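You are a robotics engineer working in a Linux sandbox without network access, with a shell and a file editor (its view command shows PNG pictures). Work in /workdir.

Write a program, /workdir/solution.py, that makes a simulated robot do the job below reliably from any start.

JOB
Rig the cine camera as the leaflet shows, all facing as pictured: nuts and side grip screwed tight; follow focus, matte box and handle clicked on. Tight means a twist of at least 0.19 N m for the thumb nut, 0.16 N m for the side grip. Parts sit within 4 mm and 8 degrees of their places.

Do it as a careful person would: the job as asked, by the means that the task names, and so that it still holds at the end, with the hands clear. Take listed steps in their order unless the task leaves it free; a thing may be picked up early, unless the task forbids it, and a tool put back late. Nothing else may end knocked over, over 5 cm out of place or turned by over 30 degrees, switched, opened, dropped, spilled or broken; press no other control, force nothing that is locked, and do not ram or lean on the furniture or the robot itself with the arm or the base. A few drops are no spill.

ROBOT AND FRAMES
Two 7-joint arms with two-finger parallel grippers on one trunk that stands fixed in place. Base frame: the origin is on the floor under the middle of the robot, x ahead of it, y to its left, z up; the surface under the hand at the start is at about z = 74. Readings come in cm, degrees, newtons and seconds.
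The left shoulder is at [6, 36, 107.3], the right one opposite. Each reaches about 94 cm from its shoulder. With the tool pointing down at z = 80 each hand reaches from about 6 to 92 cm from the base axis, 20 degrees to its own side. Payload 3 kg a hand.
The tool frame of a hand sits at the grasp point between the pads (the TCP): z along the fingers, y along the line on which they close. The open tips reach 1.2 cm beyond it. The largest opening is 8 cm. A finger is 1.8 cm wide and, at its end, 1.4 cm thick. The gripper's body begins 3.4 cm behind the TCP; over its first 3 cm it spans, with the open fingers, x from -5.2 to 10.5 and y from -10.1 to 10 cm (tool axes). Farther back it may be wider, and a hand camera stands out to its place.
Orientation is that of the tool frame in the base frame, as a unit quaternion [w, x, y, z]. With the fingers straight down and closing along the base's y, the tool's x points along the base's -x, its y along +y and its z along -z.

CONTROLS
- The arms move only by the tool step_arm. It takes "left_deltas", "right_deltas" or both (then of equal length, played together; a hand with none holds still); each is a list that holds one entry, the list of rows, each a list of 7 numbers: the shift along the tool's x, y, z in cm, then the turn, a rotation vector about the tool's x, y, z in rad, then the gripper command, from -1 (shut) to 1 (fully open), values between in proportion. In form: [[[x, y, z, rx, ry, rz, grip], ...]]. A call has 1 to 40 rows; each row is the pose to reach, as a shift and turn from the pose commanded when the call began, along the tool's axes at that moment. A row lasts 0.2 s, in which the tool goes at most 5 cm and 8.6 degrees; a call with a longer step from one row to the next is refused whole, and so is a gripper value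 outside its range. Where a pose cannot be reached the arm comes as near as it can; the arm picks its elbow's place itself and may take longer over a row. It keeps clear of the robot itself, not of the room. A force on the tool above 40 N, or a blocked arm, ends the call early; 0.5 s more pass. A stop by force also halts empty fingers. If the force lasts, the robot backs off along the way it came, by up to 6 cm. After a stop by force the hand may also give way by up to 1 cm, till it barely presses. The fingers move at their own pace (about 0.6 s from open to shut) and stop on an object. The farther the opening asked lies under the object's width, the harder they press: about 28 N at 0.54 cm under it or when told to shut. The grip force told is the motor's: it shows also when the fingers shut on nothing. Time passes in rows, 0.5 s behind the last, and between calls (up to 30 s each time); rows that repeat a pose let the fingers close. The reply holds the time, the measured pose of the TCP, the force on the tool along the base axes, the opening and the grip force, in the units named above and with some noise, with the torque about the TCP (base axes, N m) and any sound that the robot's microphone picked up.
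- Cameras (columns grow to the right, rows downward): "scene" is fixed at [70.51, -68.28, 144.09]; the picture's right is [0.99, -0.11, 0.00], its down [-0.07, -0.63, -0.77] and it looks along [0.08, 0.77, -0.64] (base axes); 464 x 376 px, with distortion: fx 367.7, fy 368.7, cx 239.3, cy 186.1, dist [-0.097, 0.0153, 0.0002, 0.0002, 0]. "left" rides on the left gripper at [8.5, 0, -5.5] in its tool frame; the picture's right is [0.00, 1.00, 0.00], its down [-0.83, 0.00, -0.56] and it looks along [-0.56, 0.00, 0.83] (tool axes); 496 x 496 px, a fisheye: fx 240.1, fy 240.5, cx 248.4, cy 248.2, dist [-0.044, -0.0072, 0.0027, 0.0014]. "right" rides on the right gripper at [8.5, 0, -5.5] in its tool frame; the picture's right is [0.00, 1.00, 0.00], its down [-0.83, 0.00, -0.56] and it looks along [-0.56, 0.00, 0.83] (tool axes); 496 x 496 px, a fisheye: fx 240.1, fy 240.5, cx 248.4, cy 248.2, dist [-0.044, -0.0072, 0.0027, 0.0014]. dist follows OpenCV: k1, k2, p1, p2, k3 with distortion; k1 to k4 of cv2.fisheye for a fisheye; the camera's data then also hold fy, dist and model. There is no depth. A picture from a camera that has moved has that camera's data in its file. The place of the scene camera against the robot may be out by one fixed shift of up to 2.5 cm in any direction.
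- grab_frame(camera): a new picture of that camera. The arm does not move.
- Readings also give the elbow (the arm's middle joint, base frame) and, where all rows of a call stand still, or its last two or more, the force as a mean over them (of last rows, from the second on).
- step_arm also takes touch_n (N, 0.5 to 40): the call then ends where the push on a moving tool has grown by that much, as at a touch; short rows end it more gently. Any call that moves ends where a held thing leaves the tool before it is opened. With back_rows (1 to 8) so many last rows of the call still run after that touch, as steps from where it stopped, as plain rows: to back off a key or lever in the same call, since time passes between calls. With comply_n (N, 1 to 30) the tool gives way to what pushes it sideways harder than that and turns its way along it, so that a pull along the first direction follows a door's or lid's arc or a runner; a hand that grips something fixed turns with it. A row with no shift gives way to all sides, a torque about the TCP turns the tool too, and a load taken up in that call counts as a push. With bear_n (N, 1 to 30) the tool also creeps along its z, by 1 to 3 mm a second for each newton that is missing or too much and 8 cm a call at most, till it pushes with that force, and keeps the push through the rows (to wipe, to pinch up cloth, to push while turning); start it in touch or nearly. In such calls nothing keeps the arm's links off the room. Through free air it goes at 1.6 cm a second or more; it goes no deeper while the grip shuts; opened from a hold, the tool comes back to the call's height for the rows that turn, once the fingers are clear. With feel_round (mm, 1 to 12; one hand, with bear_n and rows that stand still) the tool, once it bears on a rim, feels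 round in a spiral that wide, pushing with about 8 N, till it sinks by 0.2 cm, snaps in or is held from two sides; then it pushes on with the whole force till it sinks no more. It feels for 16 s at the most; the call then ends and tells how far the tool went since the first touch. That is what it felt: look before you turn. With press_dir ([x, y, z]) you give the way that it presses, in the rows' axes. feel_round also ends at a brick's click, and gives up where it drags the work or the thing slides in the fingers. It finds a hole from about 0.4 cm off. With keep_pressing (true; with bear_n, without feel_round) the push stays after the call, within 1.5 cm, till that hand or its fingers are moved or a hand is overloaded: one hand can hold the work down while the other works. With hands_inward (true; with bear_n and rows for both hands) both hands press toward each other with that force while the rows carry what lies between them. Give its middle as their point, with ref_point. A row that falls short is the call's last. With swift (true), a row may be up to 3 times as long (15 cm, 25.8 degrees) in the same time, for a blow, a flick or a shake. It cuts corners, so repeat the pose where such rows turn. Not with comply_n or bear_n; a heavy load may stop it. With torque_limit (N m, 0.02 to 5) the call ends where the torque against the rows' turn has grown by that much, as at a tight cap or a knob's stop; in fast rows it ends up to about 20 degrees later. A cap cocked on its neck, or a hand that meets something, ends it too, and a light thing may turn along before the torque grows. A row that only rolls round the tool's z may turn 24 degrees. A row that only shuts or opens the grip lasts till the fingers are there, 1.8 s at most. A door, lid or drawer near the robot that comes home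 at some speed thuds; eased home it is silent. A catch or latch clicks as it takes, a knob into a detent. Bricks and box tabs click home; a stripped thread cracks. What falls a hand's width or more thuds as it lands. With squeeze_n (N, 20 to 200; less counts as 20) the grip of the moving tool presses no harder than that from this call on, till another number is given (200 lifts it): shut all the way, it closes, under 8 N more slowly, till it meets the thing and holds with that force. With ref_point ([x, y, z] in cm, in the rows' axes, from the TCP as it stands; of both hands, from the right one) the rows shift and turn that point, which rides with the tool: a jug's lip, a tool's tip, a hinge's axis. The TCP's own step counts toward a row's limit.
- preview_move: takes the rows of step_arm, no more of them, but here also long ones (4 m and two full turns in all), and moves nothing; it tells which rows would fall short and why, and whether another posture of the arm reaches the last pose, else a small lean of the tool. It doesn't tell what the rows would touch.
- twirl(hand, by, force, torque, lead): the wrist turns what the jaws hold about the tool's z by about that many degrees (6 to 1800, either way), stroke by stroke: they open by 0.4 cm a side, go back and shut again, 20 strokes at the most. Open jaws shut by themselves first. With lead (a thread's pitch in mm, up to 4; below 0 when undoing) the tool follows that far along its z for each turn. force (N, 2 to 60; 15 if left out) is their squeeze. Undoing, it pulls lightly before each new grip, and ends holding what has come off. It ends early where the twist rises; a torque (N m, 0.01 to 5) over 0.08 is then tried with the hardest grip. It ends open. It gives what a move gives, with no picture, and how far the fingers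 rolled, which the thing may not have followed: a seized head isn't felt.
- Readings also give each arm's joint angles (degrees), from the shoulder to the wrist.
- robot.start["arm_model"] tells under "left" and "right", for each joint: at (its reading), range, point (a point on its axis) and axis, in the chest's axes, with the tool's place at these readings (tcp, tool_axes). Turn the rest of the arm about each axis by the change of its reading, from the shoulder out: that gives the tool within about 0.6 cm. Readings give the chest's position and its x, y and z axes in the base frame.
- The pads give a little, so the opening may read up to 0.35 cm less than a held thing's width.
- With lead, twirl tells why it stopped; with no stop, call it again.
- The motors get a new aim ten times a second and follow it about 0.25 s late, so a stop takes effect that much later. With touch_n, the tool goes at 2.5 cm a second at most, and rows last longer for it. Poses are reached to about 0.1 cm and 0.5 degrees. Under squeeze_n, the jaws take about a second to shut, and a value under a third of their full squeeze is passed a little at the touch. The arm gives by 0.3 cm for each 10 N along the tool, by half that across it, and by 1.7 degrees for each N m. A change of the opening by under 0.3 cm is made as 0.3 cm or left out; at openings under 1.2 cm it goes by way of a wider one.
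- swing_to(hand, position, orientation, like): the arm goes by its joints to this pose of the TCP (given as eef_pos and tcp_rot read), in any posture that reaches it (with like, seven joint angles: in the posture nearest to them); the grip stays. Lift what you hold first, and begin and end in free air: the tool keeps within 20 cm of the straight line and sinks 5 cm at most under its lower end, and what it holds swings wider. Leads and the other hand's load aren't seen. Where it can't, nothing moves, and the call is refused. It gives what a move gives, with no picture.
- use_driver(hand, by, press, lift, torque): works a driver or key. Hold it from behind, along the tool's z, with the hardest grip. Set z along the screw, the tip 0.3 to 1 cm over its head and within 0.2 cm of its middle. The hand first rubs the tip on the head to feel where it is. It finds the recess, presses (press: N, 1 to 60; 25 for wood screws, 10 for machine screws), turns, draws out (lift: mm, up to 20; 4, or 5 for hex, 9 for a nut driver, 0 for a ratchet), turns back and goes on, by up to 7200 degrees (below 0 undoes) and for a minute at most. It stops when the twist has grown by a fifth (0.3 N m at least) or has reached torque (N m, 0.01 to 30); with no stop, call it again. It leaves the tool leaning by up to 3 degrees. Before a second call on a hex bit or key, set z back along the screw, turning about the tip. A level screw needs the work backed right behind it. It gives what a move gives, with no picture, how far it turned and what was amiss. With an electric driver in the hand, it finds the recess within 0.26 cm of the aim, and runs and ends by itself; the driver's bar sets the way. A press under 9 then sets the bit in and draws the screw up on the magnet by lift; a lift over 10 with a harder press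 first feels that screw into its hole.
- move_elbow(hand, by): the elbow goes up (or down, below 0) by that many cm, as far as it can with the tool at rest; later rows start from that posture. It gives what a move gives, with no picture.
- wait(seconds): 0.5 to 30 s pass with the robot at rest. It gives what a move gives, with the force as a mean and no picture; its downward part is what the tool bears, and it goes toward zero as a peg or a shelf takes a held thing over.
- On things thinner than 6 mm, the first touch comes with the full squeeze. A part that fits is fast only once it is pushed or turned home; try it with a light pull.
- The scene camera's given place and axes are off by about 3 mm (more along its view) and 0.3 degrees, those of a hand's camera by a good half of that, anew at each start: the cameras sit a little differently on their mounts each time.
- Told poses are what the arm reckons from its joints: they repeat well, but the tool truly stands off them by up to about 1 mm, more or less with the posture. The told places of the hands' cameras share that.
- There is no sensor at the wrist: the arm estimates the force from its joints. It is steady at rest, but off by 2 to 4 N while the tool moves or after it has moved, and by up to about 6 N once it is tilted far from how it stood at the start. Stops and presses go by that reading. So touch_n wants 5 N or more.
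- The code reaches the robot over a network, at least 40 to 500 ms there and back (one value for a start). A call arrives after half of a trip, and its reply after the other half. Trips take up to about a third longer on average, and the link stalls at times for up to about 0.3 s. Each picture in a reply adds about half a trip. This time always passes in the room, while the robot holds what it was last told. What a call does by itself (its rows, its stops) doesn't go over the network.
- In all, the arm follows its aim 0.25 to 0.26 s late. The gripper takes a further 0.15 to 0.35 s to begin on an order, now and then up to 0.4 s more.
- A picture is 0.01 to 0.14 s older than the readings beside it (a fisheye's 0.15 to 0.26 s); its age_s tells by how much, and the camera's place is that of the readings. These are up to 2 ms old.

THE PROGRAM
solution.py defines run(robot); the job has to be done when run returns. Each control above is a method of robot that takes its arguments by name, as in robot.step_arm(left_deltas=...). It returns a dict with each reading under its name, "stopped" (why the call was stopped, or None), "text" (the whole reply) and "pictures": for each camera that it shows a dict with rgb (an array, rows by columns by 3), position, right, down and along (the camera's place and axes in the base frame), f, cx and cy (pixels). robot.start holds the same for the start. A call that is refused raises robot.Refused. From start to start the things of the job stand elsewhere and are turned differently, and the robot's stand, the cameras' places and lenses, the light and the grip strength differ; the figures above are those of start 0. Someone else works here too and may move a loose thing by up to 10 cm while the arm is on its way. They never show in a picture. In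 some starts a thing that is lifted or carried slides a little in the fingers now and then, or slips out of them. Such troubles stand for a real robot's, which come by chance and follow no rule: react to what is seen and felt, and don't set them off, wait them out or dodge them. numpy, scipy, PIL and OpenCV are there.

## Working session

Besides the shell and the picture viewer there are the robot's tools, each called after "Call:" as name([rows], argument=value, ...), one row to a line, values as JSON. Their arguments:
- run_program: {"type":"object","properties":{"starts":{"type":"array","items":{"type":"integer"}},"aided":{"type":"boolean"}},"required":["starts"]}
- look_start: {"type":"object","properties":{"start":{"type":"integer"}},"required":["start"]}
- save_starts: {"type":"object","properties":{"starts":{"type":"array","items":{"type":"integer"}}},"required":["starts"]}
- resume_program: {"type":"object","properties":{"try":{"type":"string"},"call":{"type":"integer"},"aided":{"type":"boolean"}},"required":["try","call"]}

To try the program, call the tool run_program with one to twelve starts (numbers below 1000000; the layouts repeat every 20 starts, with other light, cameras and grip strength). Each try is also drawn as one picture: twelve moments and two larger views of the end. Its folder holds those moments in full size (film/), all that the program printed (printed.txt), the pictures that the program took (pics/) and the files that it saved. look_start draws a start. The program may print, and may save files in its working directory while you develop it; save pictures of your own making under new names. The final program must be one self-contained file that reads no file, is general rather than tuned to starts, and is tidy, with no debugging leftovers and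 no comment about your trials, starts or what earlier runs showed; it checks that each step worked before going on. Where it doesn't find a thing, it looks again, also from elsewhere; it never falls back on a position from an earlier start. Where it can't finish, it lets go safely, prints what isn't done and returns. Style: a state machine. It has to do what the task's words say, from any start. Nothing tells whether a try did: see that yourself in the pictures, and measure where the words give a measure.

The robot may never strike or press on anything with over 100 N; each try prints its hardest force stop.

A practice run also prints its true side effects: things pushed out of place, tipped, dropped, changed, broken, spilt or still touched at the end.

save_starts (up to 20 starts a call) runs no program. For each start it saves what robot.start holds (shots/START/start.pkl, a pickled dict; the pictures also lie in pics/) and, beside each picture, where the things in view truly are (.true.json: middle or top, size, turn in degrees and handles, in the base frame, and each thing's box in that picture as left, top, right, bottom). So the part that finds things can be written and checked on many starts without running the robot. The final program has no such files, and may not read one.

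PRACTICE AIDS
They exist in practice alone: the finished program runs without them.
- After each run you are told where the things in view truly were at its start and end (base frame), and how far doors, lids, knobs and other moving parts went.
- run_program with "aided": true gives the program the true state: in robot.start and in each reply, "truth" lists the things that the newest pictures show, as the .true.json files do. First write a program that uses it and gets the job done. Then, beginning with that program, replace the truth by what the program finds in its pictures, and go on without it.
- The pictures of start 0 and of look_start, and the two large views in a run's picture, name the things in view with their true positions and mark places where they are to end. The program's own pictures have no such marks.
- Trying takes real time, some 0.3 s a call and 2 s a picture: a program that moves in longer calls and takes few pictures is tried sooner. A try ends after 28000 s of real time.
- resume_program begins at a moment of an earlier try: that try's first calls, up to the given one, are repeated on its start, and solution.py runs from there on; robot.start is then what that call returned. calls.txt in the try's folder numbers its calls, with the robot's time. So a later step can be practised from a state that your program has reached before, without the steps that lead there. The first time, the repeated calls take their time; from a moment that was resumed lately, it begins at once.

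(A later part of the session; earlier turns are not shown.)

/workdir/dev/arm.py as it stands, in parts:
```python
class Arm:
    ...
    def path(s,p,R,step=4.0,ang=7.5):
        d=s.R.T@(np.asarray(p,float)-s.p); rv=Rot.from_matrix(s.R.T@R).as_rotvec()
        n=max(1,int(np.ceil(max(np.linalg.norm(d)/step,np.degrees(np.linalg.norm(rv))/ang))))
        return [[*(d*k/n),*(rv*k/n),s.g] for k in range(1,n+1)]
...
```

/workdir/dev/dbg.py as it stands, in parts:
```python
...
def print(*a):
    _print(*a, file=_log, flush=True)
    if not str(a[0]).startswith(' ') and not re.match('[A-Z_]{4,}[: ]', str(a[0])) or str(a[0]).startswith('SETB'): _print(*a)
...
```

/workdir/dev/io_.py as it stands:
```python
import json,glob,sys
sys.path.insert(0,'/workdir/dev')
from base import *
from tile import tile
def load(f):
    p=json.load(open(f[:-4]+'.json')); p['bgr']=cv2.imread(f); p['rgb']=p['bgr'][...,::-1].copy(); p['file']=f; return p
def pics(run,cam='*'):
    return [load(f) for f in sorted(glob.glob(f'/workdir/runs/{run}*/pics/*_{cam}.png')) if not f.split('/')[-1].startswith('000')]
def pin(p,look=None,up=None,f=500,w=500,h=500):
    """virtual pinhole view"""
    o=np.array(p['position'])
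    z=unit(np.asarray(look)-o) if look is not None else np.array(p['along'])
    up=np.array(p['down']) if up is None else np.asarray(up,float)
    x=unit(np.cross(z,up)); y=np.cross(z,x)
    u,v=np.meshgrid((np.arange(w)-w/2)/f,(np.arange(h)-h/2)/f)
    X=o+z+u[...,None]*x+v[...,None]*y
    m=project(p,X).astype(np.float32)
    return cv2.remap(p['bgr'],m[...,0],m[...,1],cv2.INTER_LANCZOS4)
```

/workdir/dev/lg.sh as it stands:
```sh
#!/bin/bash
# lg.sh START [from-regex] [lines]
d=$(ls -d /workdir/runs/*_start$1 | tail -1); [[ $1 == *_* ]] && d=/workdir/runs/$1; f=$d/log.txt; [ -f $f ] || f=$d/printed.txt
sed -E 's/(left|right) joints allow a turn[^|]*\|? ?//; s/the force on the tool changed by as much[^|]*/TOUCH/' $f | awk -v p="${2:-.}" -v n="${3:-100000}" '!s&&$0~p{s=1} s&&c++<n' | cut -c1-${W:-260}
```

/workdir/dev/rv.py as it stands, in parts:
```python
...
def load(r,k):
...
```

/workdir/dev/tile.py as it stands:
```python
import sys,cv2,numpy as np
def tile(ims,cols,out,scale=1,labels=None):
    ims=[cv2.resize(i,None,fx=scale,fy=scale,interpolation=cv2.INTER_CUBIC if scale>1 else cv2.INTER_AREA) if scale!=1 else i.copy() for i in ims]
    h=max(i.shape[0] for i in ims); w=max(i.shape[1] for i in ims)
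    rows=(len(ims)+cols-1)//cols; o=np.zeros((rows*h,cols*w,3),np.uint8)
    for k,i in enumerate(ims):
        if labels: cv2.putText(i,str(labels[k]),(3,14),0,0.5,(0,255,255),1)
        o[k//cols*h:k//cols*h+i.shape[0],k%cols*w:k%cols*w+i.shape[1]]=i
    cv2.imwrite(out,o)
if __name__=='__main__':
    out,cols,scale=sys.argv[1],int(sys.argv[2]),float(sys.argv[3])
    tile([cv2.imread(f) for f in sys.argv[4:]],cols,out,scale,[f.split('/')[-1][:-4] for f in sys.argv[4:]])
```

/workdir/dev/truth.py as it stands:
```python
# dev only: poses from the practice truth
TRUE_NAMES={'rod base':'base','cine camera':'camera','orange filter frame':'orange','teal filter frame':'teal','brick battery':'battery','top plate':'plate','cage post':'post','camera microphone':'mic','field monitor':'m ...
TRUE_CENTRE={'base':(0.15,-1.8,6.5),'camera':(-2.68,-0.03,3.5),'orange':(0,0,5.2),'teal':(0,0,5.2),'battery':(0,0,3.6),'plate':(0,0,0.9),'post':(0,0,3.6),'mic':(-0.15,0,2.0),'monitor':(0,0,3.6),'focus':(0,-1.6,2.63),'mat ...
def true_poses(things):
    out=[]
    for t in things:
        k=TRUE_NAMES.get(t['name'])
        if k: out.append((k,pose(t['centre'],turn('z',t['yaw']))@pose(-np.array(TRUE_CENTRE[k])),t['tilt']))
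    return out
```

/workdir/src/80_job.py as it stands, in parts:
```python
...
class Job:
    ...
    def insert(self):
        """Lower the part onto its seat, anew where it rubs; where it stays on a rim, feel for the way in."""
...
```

```bash
cd /workdir && W=220 bash dev/lg.sh 41 | grep -vE "^   #[0-9]+ t" | grep -v "view" | head -40; cat > /tmp/q.py <<'E'
import sys; sys.path.insert(0,'dev')
from lib import *
import rv
for d in sorted(glob.glob('runs/0[23]*_start*')):
    try: vs=[rv.load(d.split('/')[1],k) for k in range(8)]
    except Exception: continue
    o=[]
    for part in (vs[:4],vs[4:]):
        w=np.mean([v.white for v in part],0); m=np.hypot(*(np.indices((496,496))-248))<230
        o.append('%s clip %2.0f%%'%(w.astype(int),100*np.mean([(v.rgb.max(-1)[m]>=250).mean() for v in part])))
    if max(np.max(v.white) for v in vs)>225: print(d,*o)
E
python3 /tmp/q.py
```

```text
SURVEY: rod base t0 cpu0
     stock rod base [54.4, -7.9, 73.9]/-28/0, follow focus [52.1, 18.0, 74.4]/-90/0, side grip [52.5, -31.6, 74.4]/0/0, cage post [57.6, -29.3, 74.3]/0/0, cage post [57.4, -34.3, 74.3]/0/0, cine camera [65.0, 13.5, 74.3]
PLAN rod base right p0 MOVE lean 0/0 op 4.3/4.3 goal [53.6 -7.2 74. ] -90 x [2.4 0.  5.2] w5.2
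APPROACH: rod base t31 cpu46
     refit_rig rod base 0.51*0.61 moved [0.02, 0.0, 0.1] [-0.0, -0.0, 0.0] ERR [0.03, 0.0, -0.04] yaw -0.7 tilt 0.0/0.0
GRASP: rod base t67 cpu46
SHIFT_BASE: rod base t79 cpu46
     refit_rig rod base 0.64*0.79 moved [-0.05, 0.04, 0.01] [-0.0, 0.1, -0.1] ERR [0.11, 0.0, -0.01] yaw 0.1 tilt 0.1/0.0
PLAN follow focus right p1 MOVE lean 0/0 op 7.2/7.2 goal [ 70.6 -17.   74. ] -90 y [ 0.  -5.1  3.9] w5.2
APPROACH: follow focus t89 cpu50
     fit follow focus 0.69*0.83 moved [0.04, -0.02, -0.08] [0.1, -0.1, -0.3] ERR [0.01, 0.0, -0.05] yaw 0.3 tilt 0.2/0.0
GRASP: follow focus t100 cpu50
SET_DOWN: follow focus t109 cpu50
     refit_held follow focus 0.41*0.00 0.41*0.00 0.40*0.00 0.08*0.00 moved [0.01, 0.04, 0.01] [0.3, -0.1, -0.2] ERR [-0.02, 0.06, -0.02] yaw -0.4 tilt 0.3/0.0
     fit follow focus 0.46*0.48 moved [0.03, -0.0, -0.08] [0.0, -0.2, 0.2] ERR [-0.04, -0.05, -0.05] yaw 0.1 tilt 0.2/0.0
follow focus: it didn't stay where it was set down
RECOVER: follow focus t128 cpu51
SURVEY: follow focus t131 cpu51
     stock follow focus [70.7, -17.1, 73.9]/-90/0, side grip [52.5, -31.6, 74.4]/0/0, cage post [57.6, -29.3, 74.4]/0/0, cage post [57.4, -34.3, 74.3]/0/0, cine camera [65.0, 13.5, 74.3]/-90/0, matte box [63.1, 28.8, 74.
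PLAN follow focus right p1 MOVE lean 0/0 op 7.2/7.2 goal [ 70.6 -17.   74. ] -90 y [ 0.  -5.1  3.9] w5.2
APPROACH: follow focus t162 cpu65
     fit follow focus 0.47*0.52 moved [0.01, 0.06, -0.09] [0.1, -0.2, -0.4] ERR [-0.04, -0.08, -0.07] yaw 0.0 tilt 0.2/0.0
follow focus: it is no longer where it was seen
RECOVER: follow focus t183 cpu66
SURVEY: follow focus t185 cpu66
     stock follow focus None, side grip [52.5, -31.6, 74.4]/0/0, cage post [57.5, -29.2, 74.3]/0/0, cage post [57.4, -34.2, 74.3]/0/0, cine camera [65.0, 13.5, 74.3]/-90/0, matte box [63.1, 28.8, 74.4]/-91/0, teal filter
follow focus: it isn't to be seen
RECOVER: follow focus t237 cpu131
SURVEY: follow focus t269 cpu131
     stock follow focus None, side grip [52.4, -31.5, 74.2]/0/0, cage post [57.6, -29.2, 74.3]/0/0, cage post [57.4, -34.2, 74.3]/0/0, cine camera [65.0, 13.5, 74.3]/-91/0, matte box [63.2, 28.8, 74.3]/-91/0, teal filter
follow focus: it isn't to be seen
RECOVER: follow focus t336 cpu206
SURVEY: follow focus t368 cpu206
     stock follow focus None, side grip [52.5, -31.6, 74.4]/0/0, cage post [57.6, -29.2, 74.3]/0/0, cage post [57.4, -34.2, 74.3]/0/0, cine camera [65.0, 13.5, 74.3]/-90/0, matte box [63.1, 28.8, 74.4]/-91/0, teal filter
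follow focus: it isn't to be seen
FINISH: follow focus t420 cpu268
LOWER: follow focus t420 cpu268
Not done: follow focus, side grip, cage post, cage post, cine camera, matte box, teal filter, orange filter, top plate, thumb nut, thumb nut, microphone, battery, top handle, field monitor
runs/020_start21 [139 138 131] clip  0% [197 193 181] clip  0%
runs/020_start24 [229 215 198] clip 12% [168 157 144] clip  0%
runs/020_start39 [221 209 194] clip  9% [171 164 158] clip  0%
runs/021_start31 [203 191 176] clip  0% [215 196 174] clip  0%
runs/023_start21 [145 143 135] clip  0% [206 202 190] clip  0%
runs/028_start11 [171 168 159] clip  0% [222 206 189] clip  1%
runs/028_start19 [208 192 180] clip  0% [241 228 211] clip 19%
runs/028_start6 [191 185 170] clip  0% [206 201 184] clip  1%
runs/029_start21 [145 143 136] clip  0% [206 202 190] clip  0%
runs/029_start24 [233 222 206] clip 12% [176 166 153] clip  0%
runs/031_start41 [213 200 182] clip  0% [254 252 242] clip 46%
```

```bash
cd /workdir; wc -l src/*.py; cat src/30_view.py src/35_fit.py
```

```text
    90 src/00_head.py
   160 src/10_shape.py
   143 src/20_models.py
   164 src/25_kinds.py
   133 src/30_view.py
   134 src/35_fit.py
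   269 src/40_find.py
   234 src/50_arm.py
   274 src/60_scene.py
   268 src/70_plan.py
   412 src/80_job.py
  2281 total


# ---------------------------------------------------------------- pictures

# Each paint against the bare table, in log units: lightness of top and side faces,
# the spread of lightness, red minus green, blue minus green.
TONES = np.array([[-0.95, -1.25, 0.30, -0.03, 0.07], [-0.58, -0.76, 0.22, -0.04, 0.07],
                  [-0.22, -0.35, 0.18, -0.05, 0.09], [0.15, -0.20, 0.22, -0.05, 0.06],
                  [-0.02, -0.30, 0.35, -0.03, 0.06], [-0.72, -1.15, 0.35, 1.00, -0.07],
                  [-0.45, -0.75, 0.30, -0.36, 0.55], [-0.45, -0.85, 0.30, 0.55, -0.57],
                  [-0.37, -0.85, 0.30, -0.85, 0.02], [-0.90, -0.90, 0.80, 0.00, 0.05],
                  [-0.60, -0.84, 0.20, 0.24, -0.15], [-0.85, -0.85, 0.50, 0.00, 0.00],
                  [-0.70, -0.70, 0.60, 0.00, 0.00], [0.10, 0.10, 0.25, -0.06, 0.10]])


def mismatch(tones, paint, upward=0.5):
    """How unlike a paint the given tones are, in standard deviations squared."""
    top, side, spread, red, blue = np.moveaxis(TONES[np.minimum(paint, FINGER)], -1, 0)
    hue = np.stack([red, blue], -1)
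    vivid = np.linalg.norm(hue, axis=-1)
    off = tones[..., 1:] - hue
    paler = (off * unit(hue)).sum(-1)
    error = ((tones[..., 0] - side - upward * (top - side)) / spread) ** 2 \
        + (paler / (0.03 + 0.25 * vivid)) ** 2 + ((off ** 2).sum(-1) - paler ** 2) / (0.05 + 0.08 * vivid) ** 2
    return np.where(np.isin(paint, (HOLE, GLASS, SCREEN, GROUND)), 1.0, error)


class View:
    """One picture with its camera.  `place` has the columns right, down, along."""

    def __init__(self, picture):
        self.place = pose(picture["position"], Rotation.from_matrix(
            np.array([picture["right"], picture["down"], picture["along"]], float).T).as_matrix())
        self.focal = np.array([picture["f"], picture.get("fy", picture["f"])])
        self.middle = np.array([picture["cx"], picture["cy"]]) - 0.5
        self.dist = np.asarray(picture["dist"], float)
        self.rgb = np.asarray(picture["rgb"], np.float32)
        self.white = np.full(3, 170, np.float32)
        self.bodies = []

    def moved(self, by):
        """The same picture, with its camera and all that it hides carried by a pose."""
        view = copy.copy(self)
        view.place = by @ self.place
        view.bodies = [(shape, by @ place) for shape, place in self.bodies]
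        return view

    def bend(self, angle):
        a2, k = angle * angle, self.dist
        return 1 + a2 * (k[0] + a2 * (k[1] + a2 * (k[2] + a2 * k[3])))

    def project(self, points):
        c = (points - self.place[:3, 3]) @ self.place[:3, :3]
        off = np.hypot(c[..., 0], c[..., 1]) + 1e-9
        angle = np.arctan2(off, c[..., 2])
        return c[..., :2] * (angle * self.bend(np.minimum(angle, 1.3)) / off)[..., None] * self.focal + self.middle

    def rays(self, pixels):
        flat = (pixels - self.middle) / self.focal
        off = np.hypot(flat[..., 0], flat[..., 1]) + 1e-9
        angle = off
        for _ in range(6):
            angle = off / self.bend(np.minimum(angle, 1.3))
        c = np.concatenate([flat * (np.sin(angle) / off)[..., None], np.cos(angle)[..., None]], -1)
        return c @ self.place[:3, :3].T

    def shows(self, pixels, margin=0):
        return np.linalg.norm(pixels - self.middle, axis=-1) < 238 - margin

    def sees(self, point):
        """Whether the point lies in the picture, and not behind a hand."""
        eye = self.place[:3, 3]
        return self.shows(self.project(point), 12) and cast(self.bodies, eye, unit([point - eye]))[1][0] < 0

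    def balance(self, others, ground=None):
        """Take the table's colour as white: what its bare part shows or, with no map yet, the commonest light one."""
        eye = self.place[:3, 3]
        pixels = np.indices((80, 66)).reshape(2, -1).T * 6.0 + 10
        pixels = pixels[self.shows(pixels, 20) & (self.rays(pixels)[:, 2] < -0.35)]
        pixels = pixels[cast(self.bodies + others, eye, self.rays(pixels))[1] < 0]
        if len(pixels) < 50:
            return
        rays = self.rays(pixels)
        logs = np.log(self.sample(cv2.blur(self.rgb, (3, 3)), pixels[None])[0] + 8)
        table = logs.mean(1) >= np.percentile(logs.mean(1), 65)
        if ground:
            bare = ground.room[ground.grid.index(eye + rays * (TABLE - eye[2]) / rays[:, 2:])] > 1
            table = bare if bare.sum() > 50 else table
        self.white = np.float32(np.exp(np.median(logs[table], 0)) - 8)

    def sample(self, image, pixels):
        grid = pixels.reshape(-1, pixels.shape[-2], 2).astype(np.float32)
        out = cv2.remap(image, grid[..., 0], grid[..., 1], cv2.INTER_LINEAR, borderMode=cv2.BORDER_REPLICATE)
        return out.reshape(pixels.shape[:-1] + image.shape[2:])

    def tones(self, rgb):
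        logs = np.log(rgb / self.white + 0.08)
        return np.stack([logs.mean(-1), logs[..., 0] - logs[..., 1], logs[..., 2] - logs[..., 1]], -1)


class Outline:
    """The edge points of a body that a view shows, and the paint on either side of each."""

    def __init__(self, view, shape, place, others, most=400):
        eye = view.place[:3, 3]
        sight = shape.points - apply(inverse(place), eye)
        facing = np.einsum("nkj,nj->nk", shape.faces, sight) < 0
        rim = facing[:, 0] != facing[:, 1]
        across = np.linalg.norm(np.cross(unit(sight), shape.tangents), axis=1)
        index = np.flatnonzero((rim | (shape.sharp & facing[:, 0])) & (across > 0.2))
        index = index[view.shows(view.project(apply(place, shape.points[index])), 4)]
        if len(index) > 3 * most:
            index = index[np.linspace(0, len(index) - 1, 3 * most).astype(int)]
        points = apply(place, shape.points[index])
        pixels = view.project(points)
        along = unit(view.project(points + 0.01 * shape.tangents[index] @ place[:3, :3].T) - pixels)
        normals = along[:, ::-1] * [1, -1]
        rays = view.rays(np.concatenate([pixels, pixels - 1.3 * normals, pixels + 1.3 * normals]))
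        depth, body, part, normal, paint = (
            a.reshape(3, len(index), *a.shape[1:]) for a in cast([(shape, place)] + others, eye, rays))
        own = (body == 0) & (part == shape.owner[index])
        distance = np.linalg.norm(points - eye, axis=1)
        depth = np.minimum(depth, 1e3)
        bent = (normal[1] * normal[2]).sum(1) < 0.8
        stepped = (np.abs(depth[1] - depth[2]) > 0.6) & ((body[1] != body[2]) | (part[1] != part[2]))
        keep = (depth[0] > distance - 0.06) & (own[1] | own[2]) & ((paint[1] != paint[2]) | bent | stepped) \
            & ~((body[1:] > 0) & (depth[1:] < distance - 0.3)).any(0)
        keep = np.flatnonzero(keep)
        if len(keep) > most:
            keep = keep[np.linspace(0, len(keep) - 1, most).astype(int)]
        self.index, self.points = index[keep], shape.points[index[keep]]
        self.pixels, self.normals = pixels[keep], normals[keep]
        self.paints = np.where(paint[1:, keep] < 0, GROUND, paint[1:, keep]).T


# ---------------------------------------------------------------- fitting a model to pictures

SURE, CLEAR, LIKELY, FAINT = 0.5, 0.42, 0.3, 0.22


class Edges:
    """How much each outline point looks like its edge, at offsets along its normal in the picture."""
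    STEP = 0.5

    def __init__(self, shape, place, views, others, reach):
        self.offsets = np.arange(-reach, reach + 0.01, self.STEP)
        wider = np.arange(-reach - 2.5, reach + 2.51, self.STEP)
        rows = [np.zeros((0, len(self.offsets)))] * 2 + [np.zeros((0, 6)), np.zeros(0, bool), np.zeros(0, int)]
        for view in views:
            outline = Outline(view, shape, place, others + view.bodies)
            if len(outline.index) < 5:
                continue
            along = outline.normals[:, None, ::-1] * [-1, 1]
            pixels = outline.pixels[:, None] + wider[:, None] * outline.normals[:, None]
            profile = sum(view.sample(view.rgb, pixels + k * along) for k in (-1.5, -0.5, 0.5, 1.5)) / 4
            root = np.sqrt(profile / view.white + 0.03)
            rise = root[:, 7:-3] + root[:, 6:-4] - root[:, 4:-6] - root[:, 3:-7]
            tones = view.tones(profile)
            unlike = mismatch(tones[:, :-8, :], outline.paints[:, :1])[:, 1:-1] \
                + mismatch(tones[:, 8:], outline.paints[:, 1:])[:, 1:-1]
            points = apply(place, outline.points)
            slope = np.stack([((view.project(points + 1e-3 * axis) - outline.pixels) * outline.normals).sum(1)
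                              for axis in np.eye(3)], 1) * 1e3
            found = [np.linalg.norm(rise, axis=2), 1 / (1 + (unlike / 14) ** 2),
                     np.c_[slope, np.cross(points - place[:3, 3], slope)],
                     outline.paints[:, 0] != outline.paints[:, 1], shape.owner[outline.index]]
            rows = [np.concatenate(pair) for pair in zip(rows, found)]
        self.strength, self.likeness, self.jacobian, self.contrast, self.owner = rows
        s = self.strength
        crest = np.zeros_like(s, bool)
        crest[:, 1:-1] = (s[:, 1:-1] >= s[:, :-2]) & (s[:, 1:-1] > s[:, 2:])
        self.peaks = crest * np.clip((s - 0.03) / 0.13, 0, 1) * (0.2 + 0.8 * self.likeness)
        before, after = np.roll(s, 1, 1), np.roll(s, -1, 1)
        self.exact = self.offsets + self.STEP * np.clip(
            0.5 * (before - after) / np.minimum(before - 2 * s + after, -1e-9), -1, 1)

    def __len__(self):
        return len(self.strength)

    def telling(self):
        """How much each point says: most on small solids, where paints meet and in rare directions."""
        shifts = unit(self.jacobian[:, :3])
        rarity = (shifts @ np.linalg.inv(shifts.T @ shifts + 0.02 * len(self) * np.eye(3)) * shifts).sum(1)
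        return (0.3 + self.contrast) * rarity / np.sqrt(np.bincount(self.owner)[self.owner] + 20)

    def comb(self, spread, tries=1200):
        """The twist that brings most points onto edges, by a shrinking random search."""
        random = np.random.default_rng(0)
        some = np.linspace(0, len(self) - 1, min(len(self), 400)).astype(int)
        peaks, best = self.peaks[some], np.zeros((1, 6))
        for share in (1.0, 0.45, 0.2, 0.08):
            blur = (0.6 + share * self.offsets[-1] / 8) / self.STEP
            gain = peaks.copy()
            for k in range(1, int(2.5 * blur) + 1):
                fade = np.exp(-0.5 * (k / blur) ** 2)
                gain[:, k:] = np.maximum(gain[:, k:], fade * peaks[:, :-k])
                gain[:, :-k] = np.maximum(gain[:, :-k], fade * peaks[:, k:])
            gain[:, [0, -1]] = 0
            twists = best[np.arange(tries) % len(best)] + share * random.normal(size=(tries, 6)) * spread
            twists[:len(best)] = best
            at = np.round((self.jacobian[some] @ twists.T - self.offsets[0]) / self.STEP).astype(int)
            score = np.take_along_axis(gain, np.clip(at, 0, len(self.offsets) - 1), 1).mean(0)
            best = twists[np.argsort(0.002 * ((twists / spread) ** 2).sum(1) - score)[:16]]
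        return best[0]

    def nearest(self, twist, blur):
        """For each point the offset of the edge that it would follow, and how far that is trusted."""
        miss = self.exact - (self.jacobian @ twist)[:, None]
        weight = self.peaks / (1 + (miss / blur) ** 2) ** 2
        rows, pick = np.arange(len(self)), weight.argmax(1)
        return self.exact[rows, pick], weight[rows, pick]


class Fit:
    """A shape's pose, fitted to the edges in some views.

    `spread` holds the standard deviations of the first guess along and about the axes of the
    views' frame (cm, degrees).  `score` is the share of the outline that lies on fitting edges.
    """

    def __init__(self, shape, guess, views, spread, others=()):
        spread = np.r_[spread[:3], np.radians(spread[3:])]
        self.shape, self.place = shape, guess
        self.score = self.agreement = self.merit = 0.0
        nearest = min(np.linalg.norm(view.place[:3, 3] - apply(guess, shape.centre)) for view in views)
        doubt = 240 / nearest * (spread[:3].max() + 0.5 * shape.radius * spread[3:].max())
        for share in (1.0, 0.4, 0, 0) if doubt > 3 else (1.0, 0):
            edges = Edges(shape, self.place, views, list(others), min(36, round(3 + 2 * share * doubt)))
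            if len(edges) < 15:
                return
            twist = edges.comb(share * spread) if share else np.zeros(6)
            sofar = twist_between(guess, self.place)
            for blur in (1.5, 1.2, 1.0, 0.8):
                offset, weight = edges.nearest(twist, blur)
                trust = edges.jacobian.T * weight * 0.5
                information = trust @ edges.jacobian + np.diag(spread ** -2)
                twist = np.linalg.solve(information, trust @ offset - sofar / spread ** 2)
            self.place = nudged(self.place, twist)
        weight = edges.nearest(twist, 1.5)[1]
        self.score = np.average(weight, weights=edges.telling())

    def judge(self, views, others):
        """Set `merit`: the score, lessened where the faces have other colours."""
        self.agreement = agreement(self.shape, self.place, views, others)
        self.merit = self.score * self.agreement
        return self


def agreement(shape, place, views, others):
    """How well the pictures show the body's paints where its faces would be, from 0 to 1."""
    likeness, area = np.zeros(WOOD + 1), np.zeros(WOOD + 1)
    for view in views:
        corners = view.project(apply(place, shape.corners))
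        low, high = np.maximum(corners.min(0), 0), np.minimum(corners.max(0), 496)
        pixels = Grid(low, high, max(1.0, np.sqrt(abs(np.prod(high - low)) / 1500))).cells.reshape(-1, 2)
        pixels = pixels[view.shows(pixels, 2)]
        _, body, _, normal, paint = cast([(shape, place)] + list(others) + view.bodies,
                                         view.place[:3, 3], view.rays(pixels))
        own = (body == 0) & (paint <= WOOD) & (paint != HOLE)
        if own.any():
            tones = view.tones(view.sample(view.rgb, pixels[own][None])[0])
            np.add.at(likeness, paint[own], 1 / (1 + (mismatch(tones, paint[own], normal[own, 2].clip(0, 1)) / 7) ** 2))
            np.add.at(area, paint[own], 1)
    seen = area >= 4
    if not seen.any():
        return 0.0
    return np.exp(np.average(np.log(likeness[seen] / area[seen] + 0.03), weights=area[seen] ** 0.3))
```

```bash
cd /workdir; cat src/60_scene.py; cat dev/t12.py; cat dev/t11.py; cat dev/r11.sh
```

```text
# ---------------------------------------------------------------- the leaflet and the scene

class Part:
    """One thing of the job.

    `seat` is its place in the frame of its `host`.  `entry` is the height over the seat at which it
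    first meets the host, and `bearing` the side of the rig from which the hand's camera should watch.
    A screwed part slides on down to `thread` over its seat, is turned home by `winding` degrees,
    and is tight at `torque`.
    """

    def __init__(self, name, kind, host=None, seat=(0, 0, 0), entry=0, bearing=0, clicks=False, winding=0, torque=0):
        self.name, self.kind, self.host, self.seat = name, kind, host, pose(seat)
        self.entry, self.bearing, self.clicks, self.winding, self.torque = entry, bearing, clicks, winding, torque
        self.thread = 0.6 if winding else 0.0
        self.leeway = 1 if winding else 47 if kind.fold == 2 else 17
        self.place = self.last = None
        self.fastened = self.mounted = False
        self.wound = self.setbacks = self.parkings = 0
        self.doubted, self.blamed = [], []

    @property
    def body(self):
        return self.kind.shape, self.place

    def spot(self, place=None):
        """The part's middle, at its place or at another."""
        return apply(self.place if place is None else place, self.kind.shape.centre)

    def lose(self):
        """Forget the part's place, so that it is searched for anew."""
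        self.last, self.place = self.place, None

    def doubt(self):
        """Lose the part, and think less of finding it at the same place again."""
        self.doubted = self.doubted[-2:] + [self.spot()]
        self.lose()

    def credit(self, fit):
        """A fit's merit, weighed with how likely the part is to lie so."""
        spot = self.spot(fit.place)
        way = 10 if self.last is None else np.linalg.norm((spot - self.spot(self.last))[:2])
        suspect = any(np.linalg.norm(spot - other) < 2 for other in self.doubted)
        return fit.merit * np.interp(tilt(fit.place), (3, 6, 24, 26), (1, 0.95, 0.95, 0.87)) \
            * (0.6 if suspect else 1.2 if way < 0.6 else 0.75 if way > 25 else 1)

    def seats(self):
        return [self.host.place @ self.seat @ twin for twin in self.kind.twins()]

    def seat_near(self, place):
        return min(self.seats(), key=lambda seat: gap_between(seat, place)[1])

    def sits(self, place):
        """Whether the part is at its seat when it is at that place."""
        seat, top = self.seat_near(place), self.kind.pinches[0].centre
        angle = gap_between(seat, place)[1] if self.kind.fold else tilt(inverse(seat) @ place)
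        return np.linalg.norm(apply(seat, top) - apply(place, top)) < 0.35 and angle < 5


def leaflet():
    """The base, then the parts in the order of the leaflet's steps."""
    base = Part("rod base", BASE)
    matte = Part("matte box", MATTE, base, (-10.65, 0, 1.95), 1.4, 180, clicks=True)
    plate = Part("top plate", PLATE, base, (2.73, 0, 11.17), 1.9, -90)
    handle = Part("top handle", HANDLE, plate, (2.1, 0, 0.77), 0.95, 0, clicks=True)
    return [base,
            Part("follow focus", FOCUS, base, (-4.73, 0, 1.98), 1.4, 90, clicks=True),
            Part("side grip", GRIP, base, (10.96, -7.5, 0.98), 1.22, -90, winding=1440, torque=0.16),
            *(Part("cage post", POST, base, (4.83, side * 4.2, 3.97), 9.1, side * 90) for side in BOTH),
            Part("cine camera", CAMERA, base, (2.43, 0, 3.97), 0.55, 180),
            matte,
            Part("teal filter", TEAL_FILTER, matte, (1.78, 0, 2.63), 7.97, 180),
            Part("orange filter", ORANGE_FILTER, matte, (-0.01, 0, 2.63), 7.97, 180),
            plate,
            *(Part("thumb nut", NUT, base, (4.83, side * 4.2, 11.94), 1.1, side * 90, winding=2190, torque=0.19)
              for side in BOTH),
            Part("microphone", MIC, plate, (-2.2, 4.0, 0.77), 0.95, 0),
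            Part("battery", BATTERY, base, (10.62, 0, 3.97), 1.4, -90),
            handle,
            Part("field monitor", MONITOR, handle, (0, 0, 4.98), 0.95, -90)]


class Hold:
    """A part in a hand: `place` is its pose in the tool frame, `width` the opening on it.

    `play` is how far it may be off about the closing line, where its weight has a lever.
    """

    def __init__(self, hand, part):
        self.hand, self.part, self.width, self.tries = hand, part, hand.opening, 0
        self.place = inverse(hand.tool) @ part.place
        lever = np.cross(hand.tool[:3, 1], UP) @ (apply(part.place, part.kind.mass) - hand.tool[:3, 3])
        self.play = min(3, 0.8 + abs(lever) + tilt(part.place))

    def firm(self):
        return abs(self.hand.opening - self.width) < 0.6 and "left the tool" not in self.hand.link.reading["text"]

    def tool_for(self, place):
        return place @ inverse(self.place)

    def where(self):
        return self.hand.tool @ self.place


class Scene:
    """What is known of the table, and the looks that keep it up to date."""

    def __init__(self, link):
        self.hands = [Hand(link, side) for side in ("left", "right")]
        self.parts = leaflet()
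        self.base = self.parts[0]
        self.ground = self.hold = None

    def other(self, hand):
        return self.hands[hand is self.hands[0]]

    def rig(self):
        return [self.base] + [part for part in self.parts[1:] if part.mounted]

    def bodies(self, *skipped):
        """The things whose places are known, without the one that is held."""
        return [part.body for part in self.parts
                if part.place is not None and part not in skipped and not (self.hold and self.hold.part is part)]

    def holds(self, hand):
        return self.hold is not None and self.hold.hand is hand

    def load(self, hand, tool):
        return [(self.hold.part.kind.shape, tool @ self.hold.place)] if self.holds(hand) else []

    def look(self, hand):
        view = hand.look()
        view.hands = [body for each in self.hands for body in gripper(each.tool, each.opening)]
        view.bodies = view.hands + [body for each in self.hands for body in self.load(each, each.tool)]
        view.balance(self.bodies(), self.ground)
        return view

    def fit(self, part, guess, views, spread):
        others = self.bodies(part)
        return Fit(part.kind.shape, guess, views, np.array(spread), others).judge(views, others)

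    def put(self, part, place):
        """Note where a part is; the base takes the mounted parts along."""
        if part is self.base:
            for other in self.rig()[1:]:
                other.place = place @ inverse(part.place) @ other.place
        part.place = place

    def refit_rig(self, views, spread):
        """Fit the base with all that is on it; returns whether it is there."""
        rig, back = self.rig(), inverse(self.base.place)
        shape = Shape([solid.moved(back @ part.place) for part in rig for solid in part.kind.shape.solids])
        level = pose((*self.base.place[:2, 3], TABLE), turn("z", heading(self.base.place)))
        others = self.bodies(*rig)
        fit = Fit(shape, level, views, np.array([spread, spread, 0.08, 0.15, 0.15, 4 * spread]), others)
        if fit.judge(views, others).merit > FAINT:
            self.put(self.base, fit.place)
        return fit.merit > FAINT

    def fit_loose(self, part, place, views):
        """The fit of a loose part near that place; one that seemed to lean a little may well stand straight."""
        low = place[2, 3] < TABLE + 0.9 and not part.kind.perch
        leaning = None if low and tilt(place) < 0.01 else self.fit(part, place, views, (0.4, 0.4, 0.2, 3, 3, 3))
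        if not low or tilt(place) > 20:
            return leaning
        place = part.kind.straightened(place)
        place[2, 3] = self.ground.level(place[:3, 3])
        standing = self.fit(part, place, views, (0.4, 0.4, 0.12, 0.5, 0.5, 3))
        return leaning if leaning and leaning.merit > 1.1 * standing.merit else standing

    def refit_loose(self, part, views, need=0.25):
        """Fit a loose part near its known place; returns whether it is there."""
        if part is self.base:
            return self.refit_rig(views, 0.5)
        fit = self.fit_loose(part, part.place, views)
        if fit.merit > need:
            part.place = part.kind.tidied(fit.place)
        return fit.merit > need

    def refit_held(self, views):
        """Fit the held part in the tool frame: as it was gripped, unless it has plainly slid."""
        hold, seen = self.hold, []
        for view in views:
            view = copy.copy(view)
            view.bodies = view.hands + self.bodies()
            seen.append(view.moved(inverse(view.tool)))
        pivot = inverse(hold.place)[:3, 3]
        shape = hold.part.kind.shape.about(pivot)
        rot, down = hold.place[:3, :3], -hold.hand.tool[2, :3]
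        stayed = Fit(shape, pose(rot=rot), seen, np.array([0.05, 0.08, 0.04, 0.5, hold.play, 1.2]))
        slid = max((Fit(shape, pose(way * down, rot), seen[-1:], np.array([0.4, 0.1, 0.4, 1.5, 7, 2]))
                    for way in ((0,) if stayed.score > SURE else (0, 1, 2, 3))), key=lambda fit: fit.score)
        fit = slid if slid.score > 1.25 * stayed.score + 0.03 else stayed
        if fit.score > FAINT:
            hold.place = fit.place @ pose(-pivot)

    def at_seat(self, part, views):
        """The fit of a part that should be at its seat."""
        return self.fit(part, part.seats()[0], views, (0.15, 0.15, 0.15, 1.5, 1.5, 1.5))

    def take_stock(self, views, wanted):
        """Bring all places up to date from views of the whole table; the wanted part is sought hardest."""
        if self.ground is None:
            rough = Ground(views, [])
            for view in views:
                view.balance([], rough)
        ground = self.ground or Ground(views, [])
        if self.base.place is not None and not self.refit_rig(views, 0.5) and not self.find_rig(views):
            raise Lost("the rod base isn't to be seen")
        loose = [part for part in self.parts if not part.mounted and not (self.hold and self.hold.part is part)]
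        for part in loose:
            if part.place is not None and part is not self.base:
                near = nearest_views(views, part.spot())
                if near and not self.refit_loose(part, near, CLEAR):
                    part.lose()
        missing = sorted((part for part in loose if part.place is None), key=lambda part: SEARCH_ORDER.index(part.kind))
        search = missing and Search(views, ground, self.bodies())
        for need in (CLEAR, LIKELY):
            for part in missing:
                fit = part.place is None and self.seek(part, search, part is wanted)
                if fit and max(fit.merit, part.credit(fit)) > need:
                    part.place = part.kind.tidied(fit.place)
        if self.ground is None or not self.base.mounted:
            self.ground = Ground(views, self.bodies())

    def candidates(self, part, search, hard):
        """Lists of fits for a part, from its likelier ways to lie to the less likely ones."""
        kind, others = part.kind, self.bodies(part)
        if part.last is not None:
            near = nearest_views(search.views, part.spot(part.last))
            if near and clearance([(kind.shape, part.last)], others, 0) > -0.3:
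                yield [self.fit_loose(part, part.last, near)]
            if hard and part.host.mounted:
                yield [self.at_seat(part, search.views)]
        yield search.fits(kind, [shifted(kind.rests[0], lift * UP) for lift in {0, kind.perch}], others)
        yield search.fits(kind, kind.rests[1:], others)
        if hard and part.last is not None:
            yield Rummage(search.views, self.ground, others, part.spot(part.last)).fits(kind, kind.tumbles(), others)

    def seek(self, part, search, hard):
        """The most credible fit of a part, or None."""
        fits = []
        for more in self.candidates(part, search, hard):
            fits += more
            if max(map(part.credit, fits), default=0) > SURE:
                break
        return max(fits, key=part.credit, default=None)

    def find_rig(self, views):
        rig, back = self.rig(), inverse(self.base.place)
        kind = Kind([solid.moved(back @ part.place) for part in rig for solid in part.kind.shape.solids], [])
        fits = Search(views, self.ground, []).fits(kind, kind.rests[:1], self.bodies(*rig))
        fit = max(fits, key=lambda fit: fit.merit, default=None)
        if fit and fit.merit > FAINT:
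            self.put(self.base, kind.tidied(fit.place))
            return self.refit_rig(views, 0.3)
        return False

    def check_rig(self, views):
        """Take a part off the list of mounted ones where it is plainly somewhere else."""
        for part in self.rig()[1:]:
            near = nearest_views(views, part.spot())
            fit = near and self.at_seat(part, near)
            if fit and (fit.merit < FAINT or not part.sits(fit.place)):
                part.last = part.place
                fit = self.seek(part, Search(views, self.ground, self.bodies(part)), True)
                if part.credit(fit) > SURE and not part.sits(fit.place):
                    part.place, part.mounted = part.kind.tidied(fit.place), False


SEARCH_ORDER = [BASE, ORANGE_FILTER, TEAL_FILTER, BATTERY, CAMERA, POST, GRIP, HANDLE, MATTE, FOCUS, NUT, PLATE, MIC,
                MONITOR]
# seek test: t12.py RUN first last part-index [x y]
from sv import *
import rv
from t11 import conv, KEY, data
_G={}
def scene_at(run,a,b):
    if run not in _G:
        vs,th=data(run); vs=[conv(v) for v in vs]; first=rv.load(run,8).parts
        g=Ground(vs,[])
        for v in vs: v.balance([],g)
        _G[run]=Ground(vs,[p.body for p in first if p.place is not None])
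    raw=[rv.load(run,k) for k in range(a,b+1)]; sc=Scene.__new__(Scene); sc.parts=raw[0].parts; sc.base=sc.parts[0]; sc.hold=None; sc.ground=_G[run]
    th=[]
    for v in raw:
        for t in v.truth:
            if not any(t['name']==u['name'] and np.abs(np.array(t['centre'])-u['centre']).max()<.3 for u in th): th.append(t)
    return sc,[conv(v) for v in raw],th
def report(run,a,b,i,spot=None,top=3):
    sc,vs,th=scene_at(run,a,b); p=sc.parts[i]; k=TRUE_NAMES[KEY.get(p.name,p.name)]; p.place=None
    tr=[t for t in th if TRUE_NAMES.get(t['name'])==k and not any(q.kind is p.kind and q.place is not None and np.linalg.norm(q.spot()-t['centre'])<1 for q in sc.parts)]
    print(run,p.name,'truth',[(t['centre'],t['yaw'],t['tilt']) for t in tr])
    if not tr: return
    p.last=pose(np.array(spot+[80.]) if spot else np.array(tr[0]['centre'])+(4,-3,0)); t0=time.time(); best=[]
    for n,fs in enumerate(sc.candidates(p,Search(vs,sc.ground,sc.bodies()),True)):
        fs=sorted(enumerate(fs),key=lambda f:-p.credit(f[1]))[:top]; best+=[f for _,f in fs]
        print('  stage',n,'%.0fs'%(time.time()-t0),' | '.join('#%d %.2f*%.2f=%.2f e%.1f t%.0f'%(j,f.score,f.agreement,f.merit,np.linalg.norm(apply(f.place,TRUE_CENTRE[k])-tr[0]['centre']),tilt(f.place)) for j,f in fs),flush=True)
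    return sc,vs,p,max(best,key=p.credit),tr
if __name__=='__main__':
    a=sys.argv; report(a[1],int(a[2]),int(a[3]),int(a[4]),[float(x) for x in a[5:]] or None)
# take_stock on survey data: t11.py 22 23 020_start22 ...
from sv import *
import rv
KEY={'teal filter':'teal filter frame','orange filter':'orange filter frame','battery':'brick battery','microphone':'camera microphone'}
def data(a):
    if '_' not in a: return survey(int(a))
    vs=[rv.load(a,k) for k in range(8)]; th=[]
    for v in vs:
        v.balance([])
        for t in v.truth:
            if not any(t['name']==u['name'] and np.abs(np.array(t['centre'])-u['centre']).max()<.3 for u in th): th.append(t)
    for side in('left','right'):
        h=Hand.__new__(Hand); h.mount=Hand.MOUNT; own=[conv(v) for v in vs if v.d['side']==side]
        for v in own: v.hand=h; v.opening=v.d['hands'][side=='right'][1]
        h.calibrate(own)
        for v in vs:
            if v.d['side']==side: v.place=v.tool@h.mount
    return vs,th
def conv(v):
    w=View.__new__(View); w.__dict__.update(v.__dict__); return w
tot=[]
for a in sys.argv[1:]*(__name__=="__main__"):
    vs,th=data(a); vs=[conv(v) for v in vs]; tr=true_poses(th); t0=time.time()
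    sc=Scene.__new__(Scene); sc.parts=leaflet(); sc.base=sc.parts[0]; sc.ground=sc.hold=None
    sc.take_stock(vs,sc.base); dt=time.time()-t0; line=[]
    for p in sc.parts:
        k=TRUE_NAMES[KEY.get(p.name,p.name)]
        if p.place is None: line.append('!!%s None'%k); continue
        c=apply(p.place,TRUE_CENTRE[k]); K=p.kind
        e=min(((np.linalg.norm(apply(T,TRUE_CENTRE[k])-c),abs(wrap(heading(T)-heading(p.place))) if t<20 and K.fold==1 else 0,abs(t-tilt(p.place))) for n,T,t in tr if n==k),default=(9,9,9))
        bad=e[0]>.4 or e[1]>4 or e[2]>4
        f=sc.fit(p,p.place,nearest_views(vs,c),(.05,.05,.05,.5,.5,.5)); tot.append((f.score,f.agreement))
        if bad or f.merit<.5: line.append('%s%s %.0f*%.0f%s'%('!!' if bad else '',k[:3],100*f.score,100*f.agreement,' (%.1f %.0f %.0f)'%e if bad else ''))
    print(a,'%.0fs'%dt,', '.join(line),flush=True)
if tot: print(np.mean(tot,0))
export OMP_NUM_THREADS=1 OPENBLAS_NUM_THREADS=1; (python3 dev/t11.py 22 23 24 28 29 30 021_start25 021_start26 > /tmp/a.txt 2>&1 &  python3 dev/t11.py 32 33 35 38 39 20 021_start27 021_start31 > /tmp/b.txt 2>&1; wait); cat /tmp/a.txt /tmp/b.txt
```

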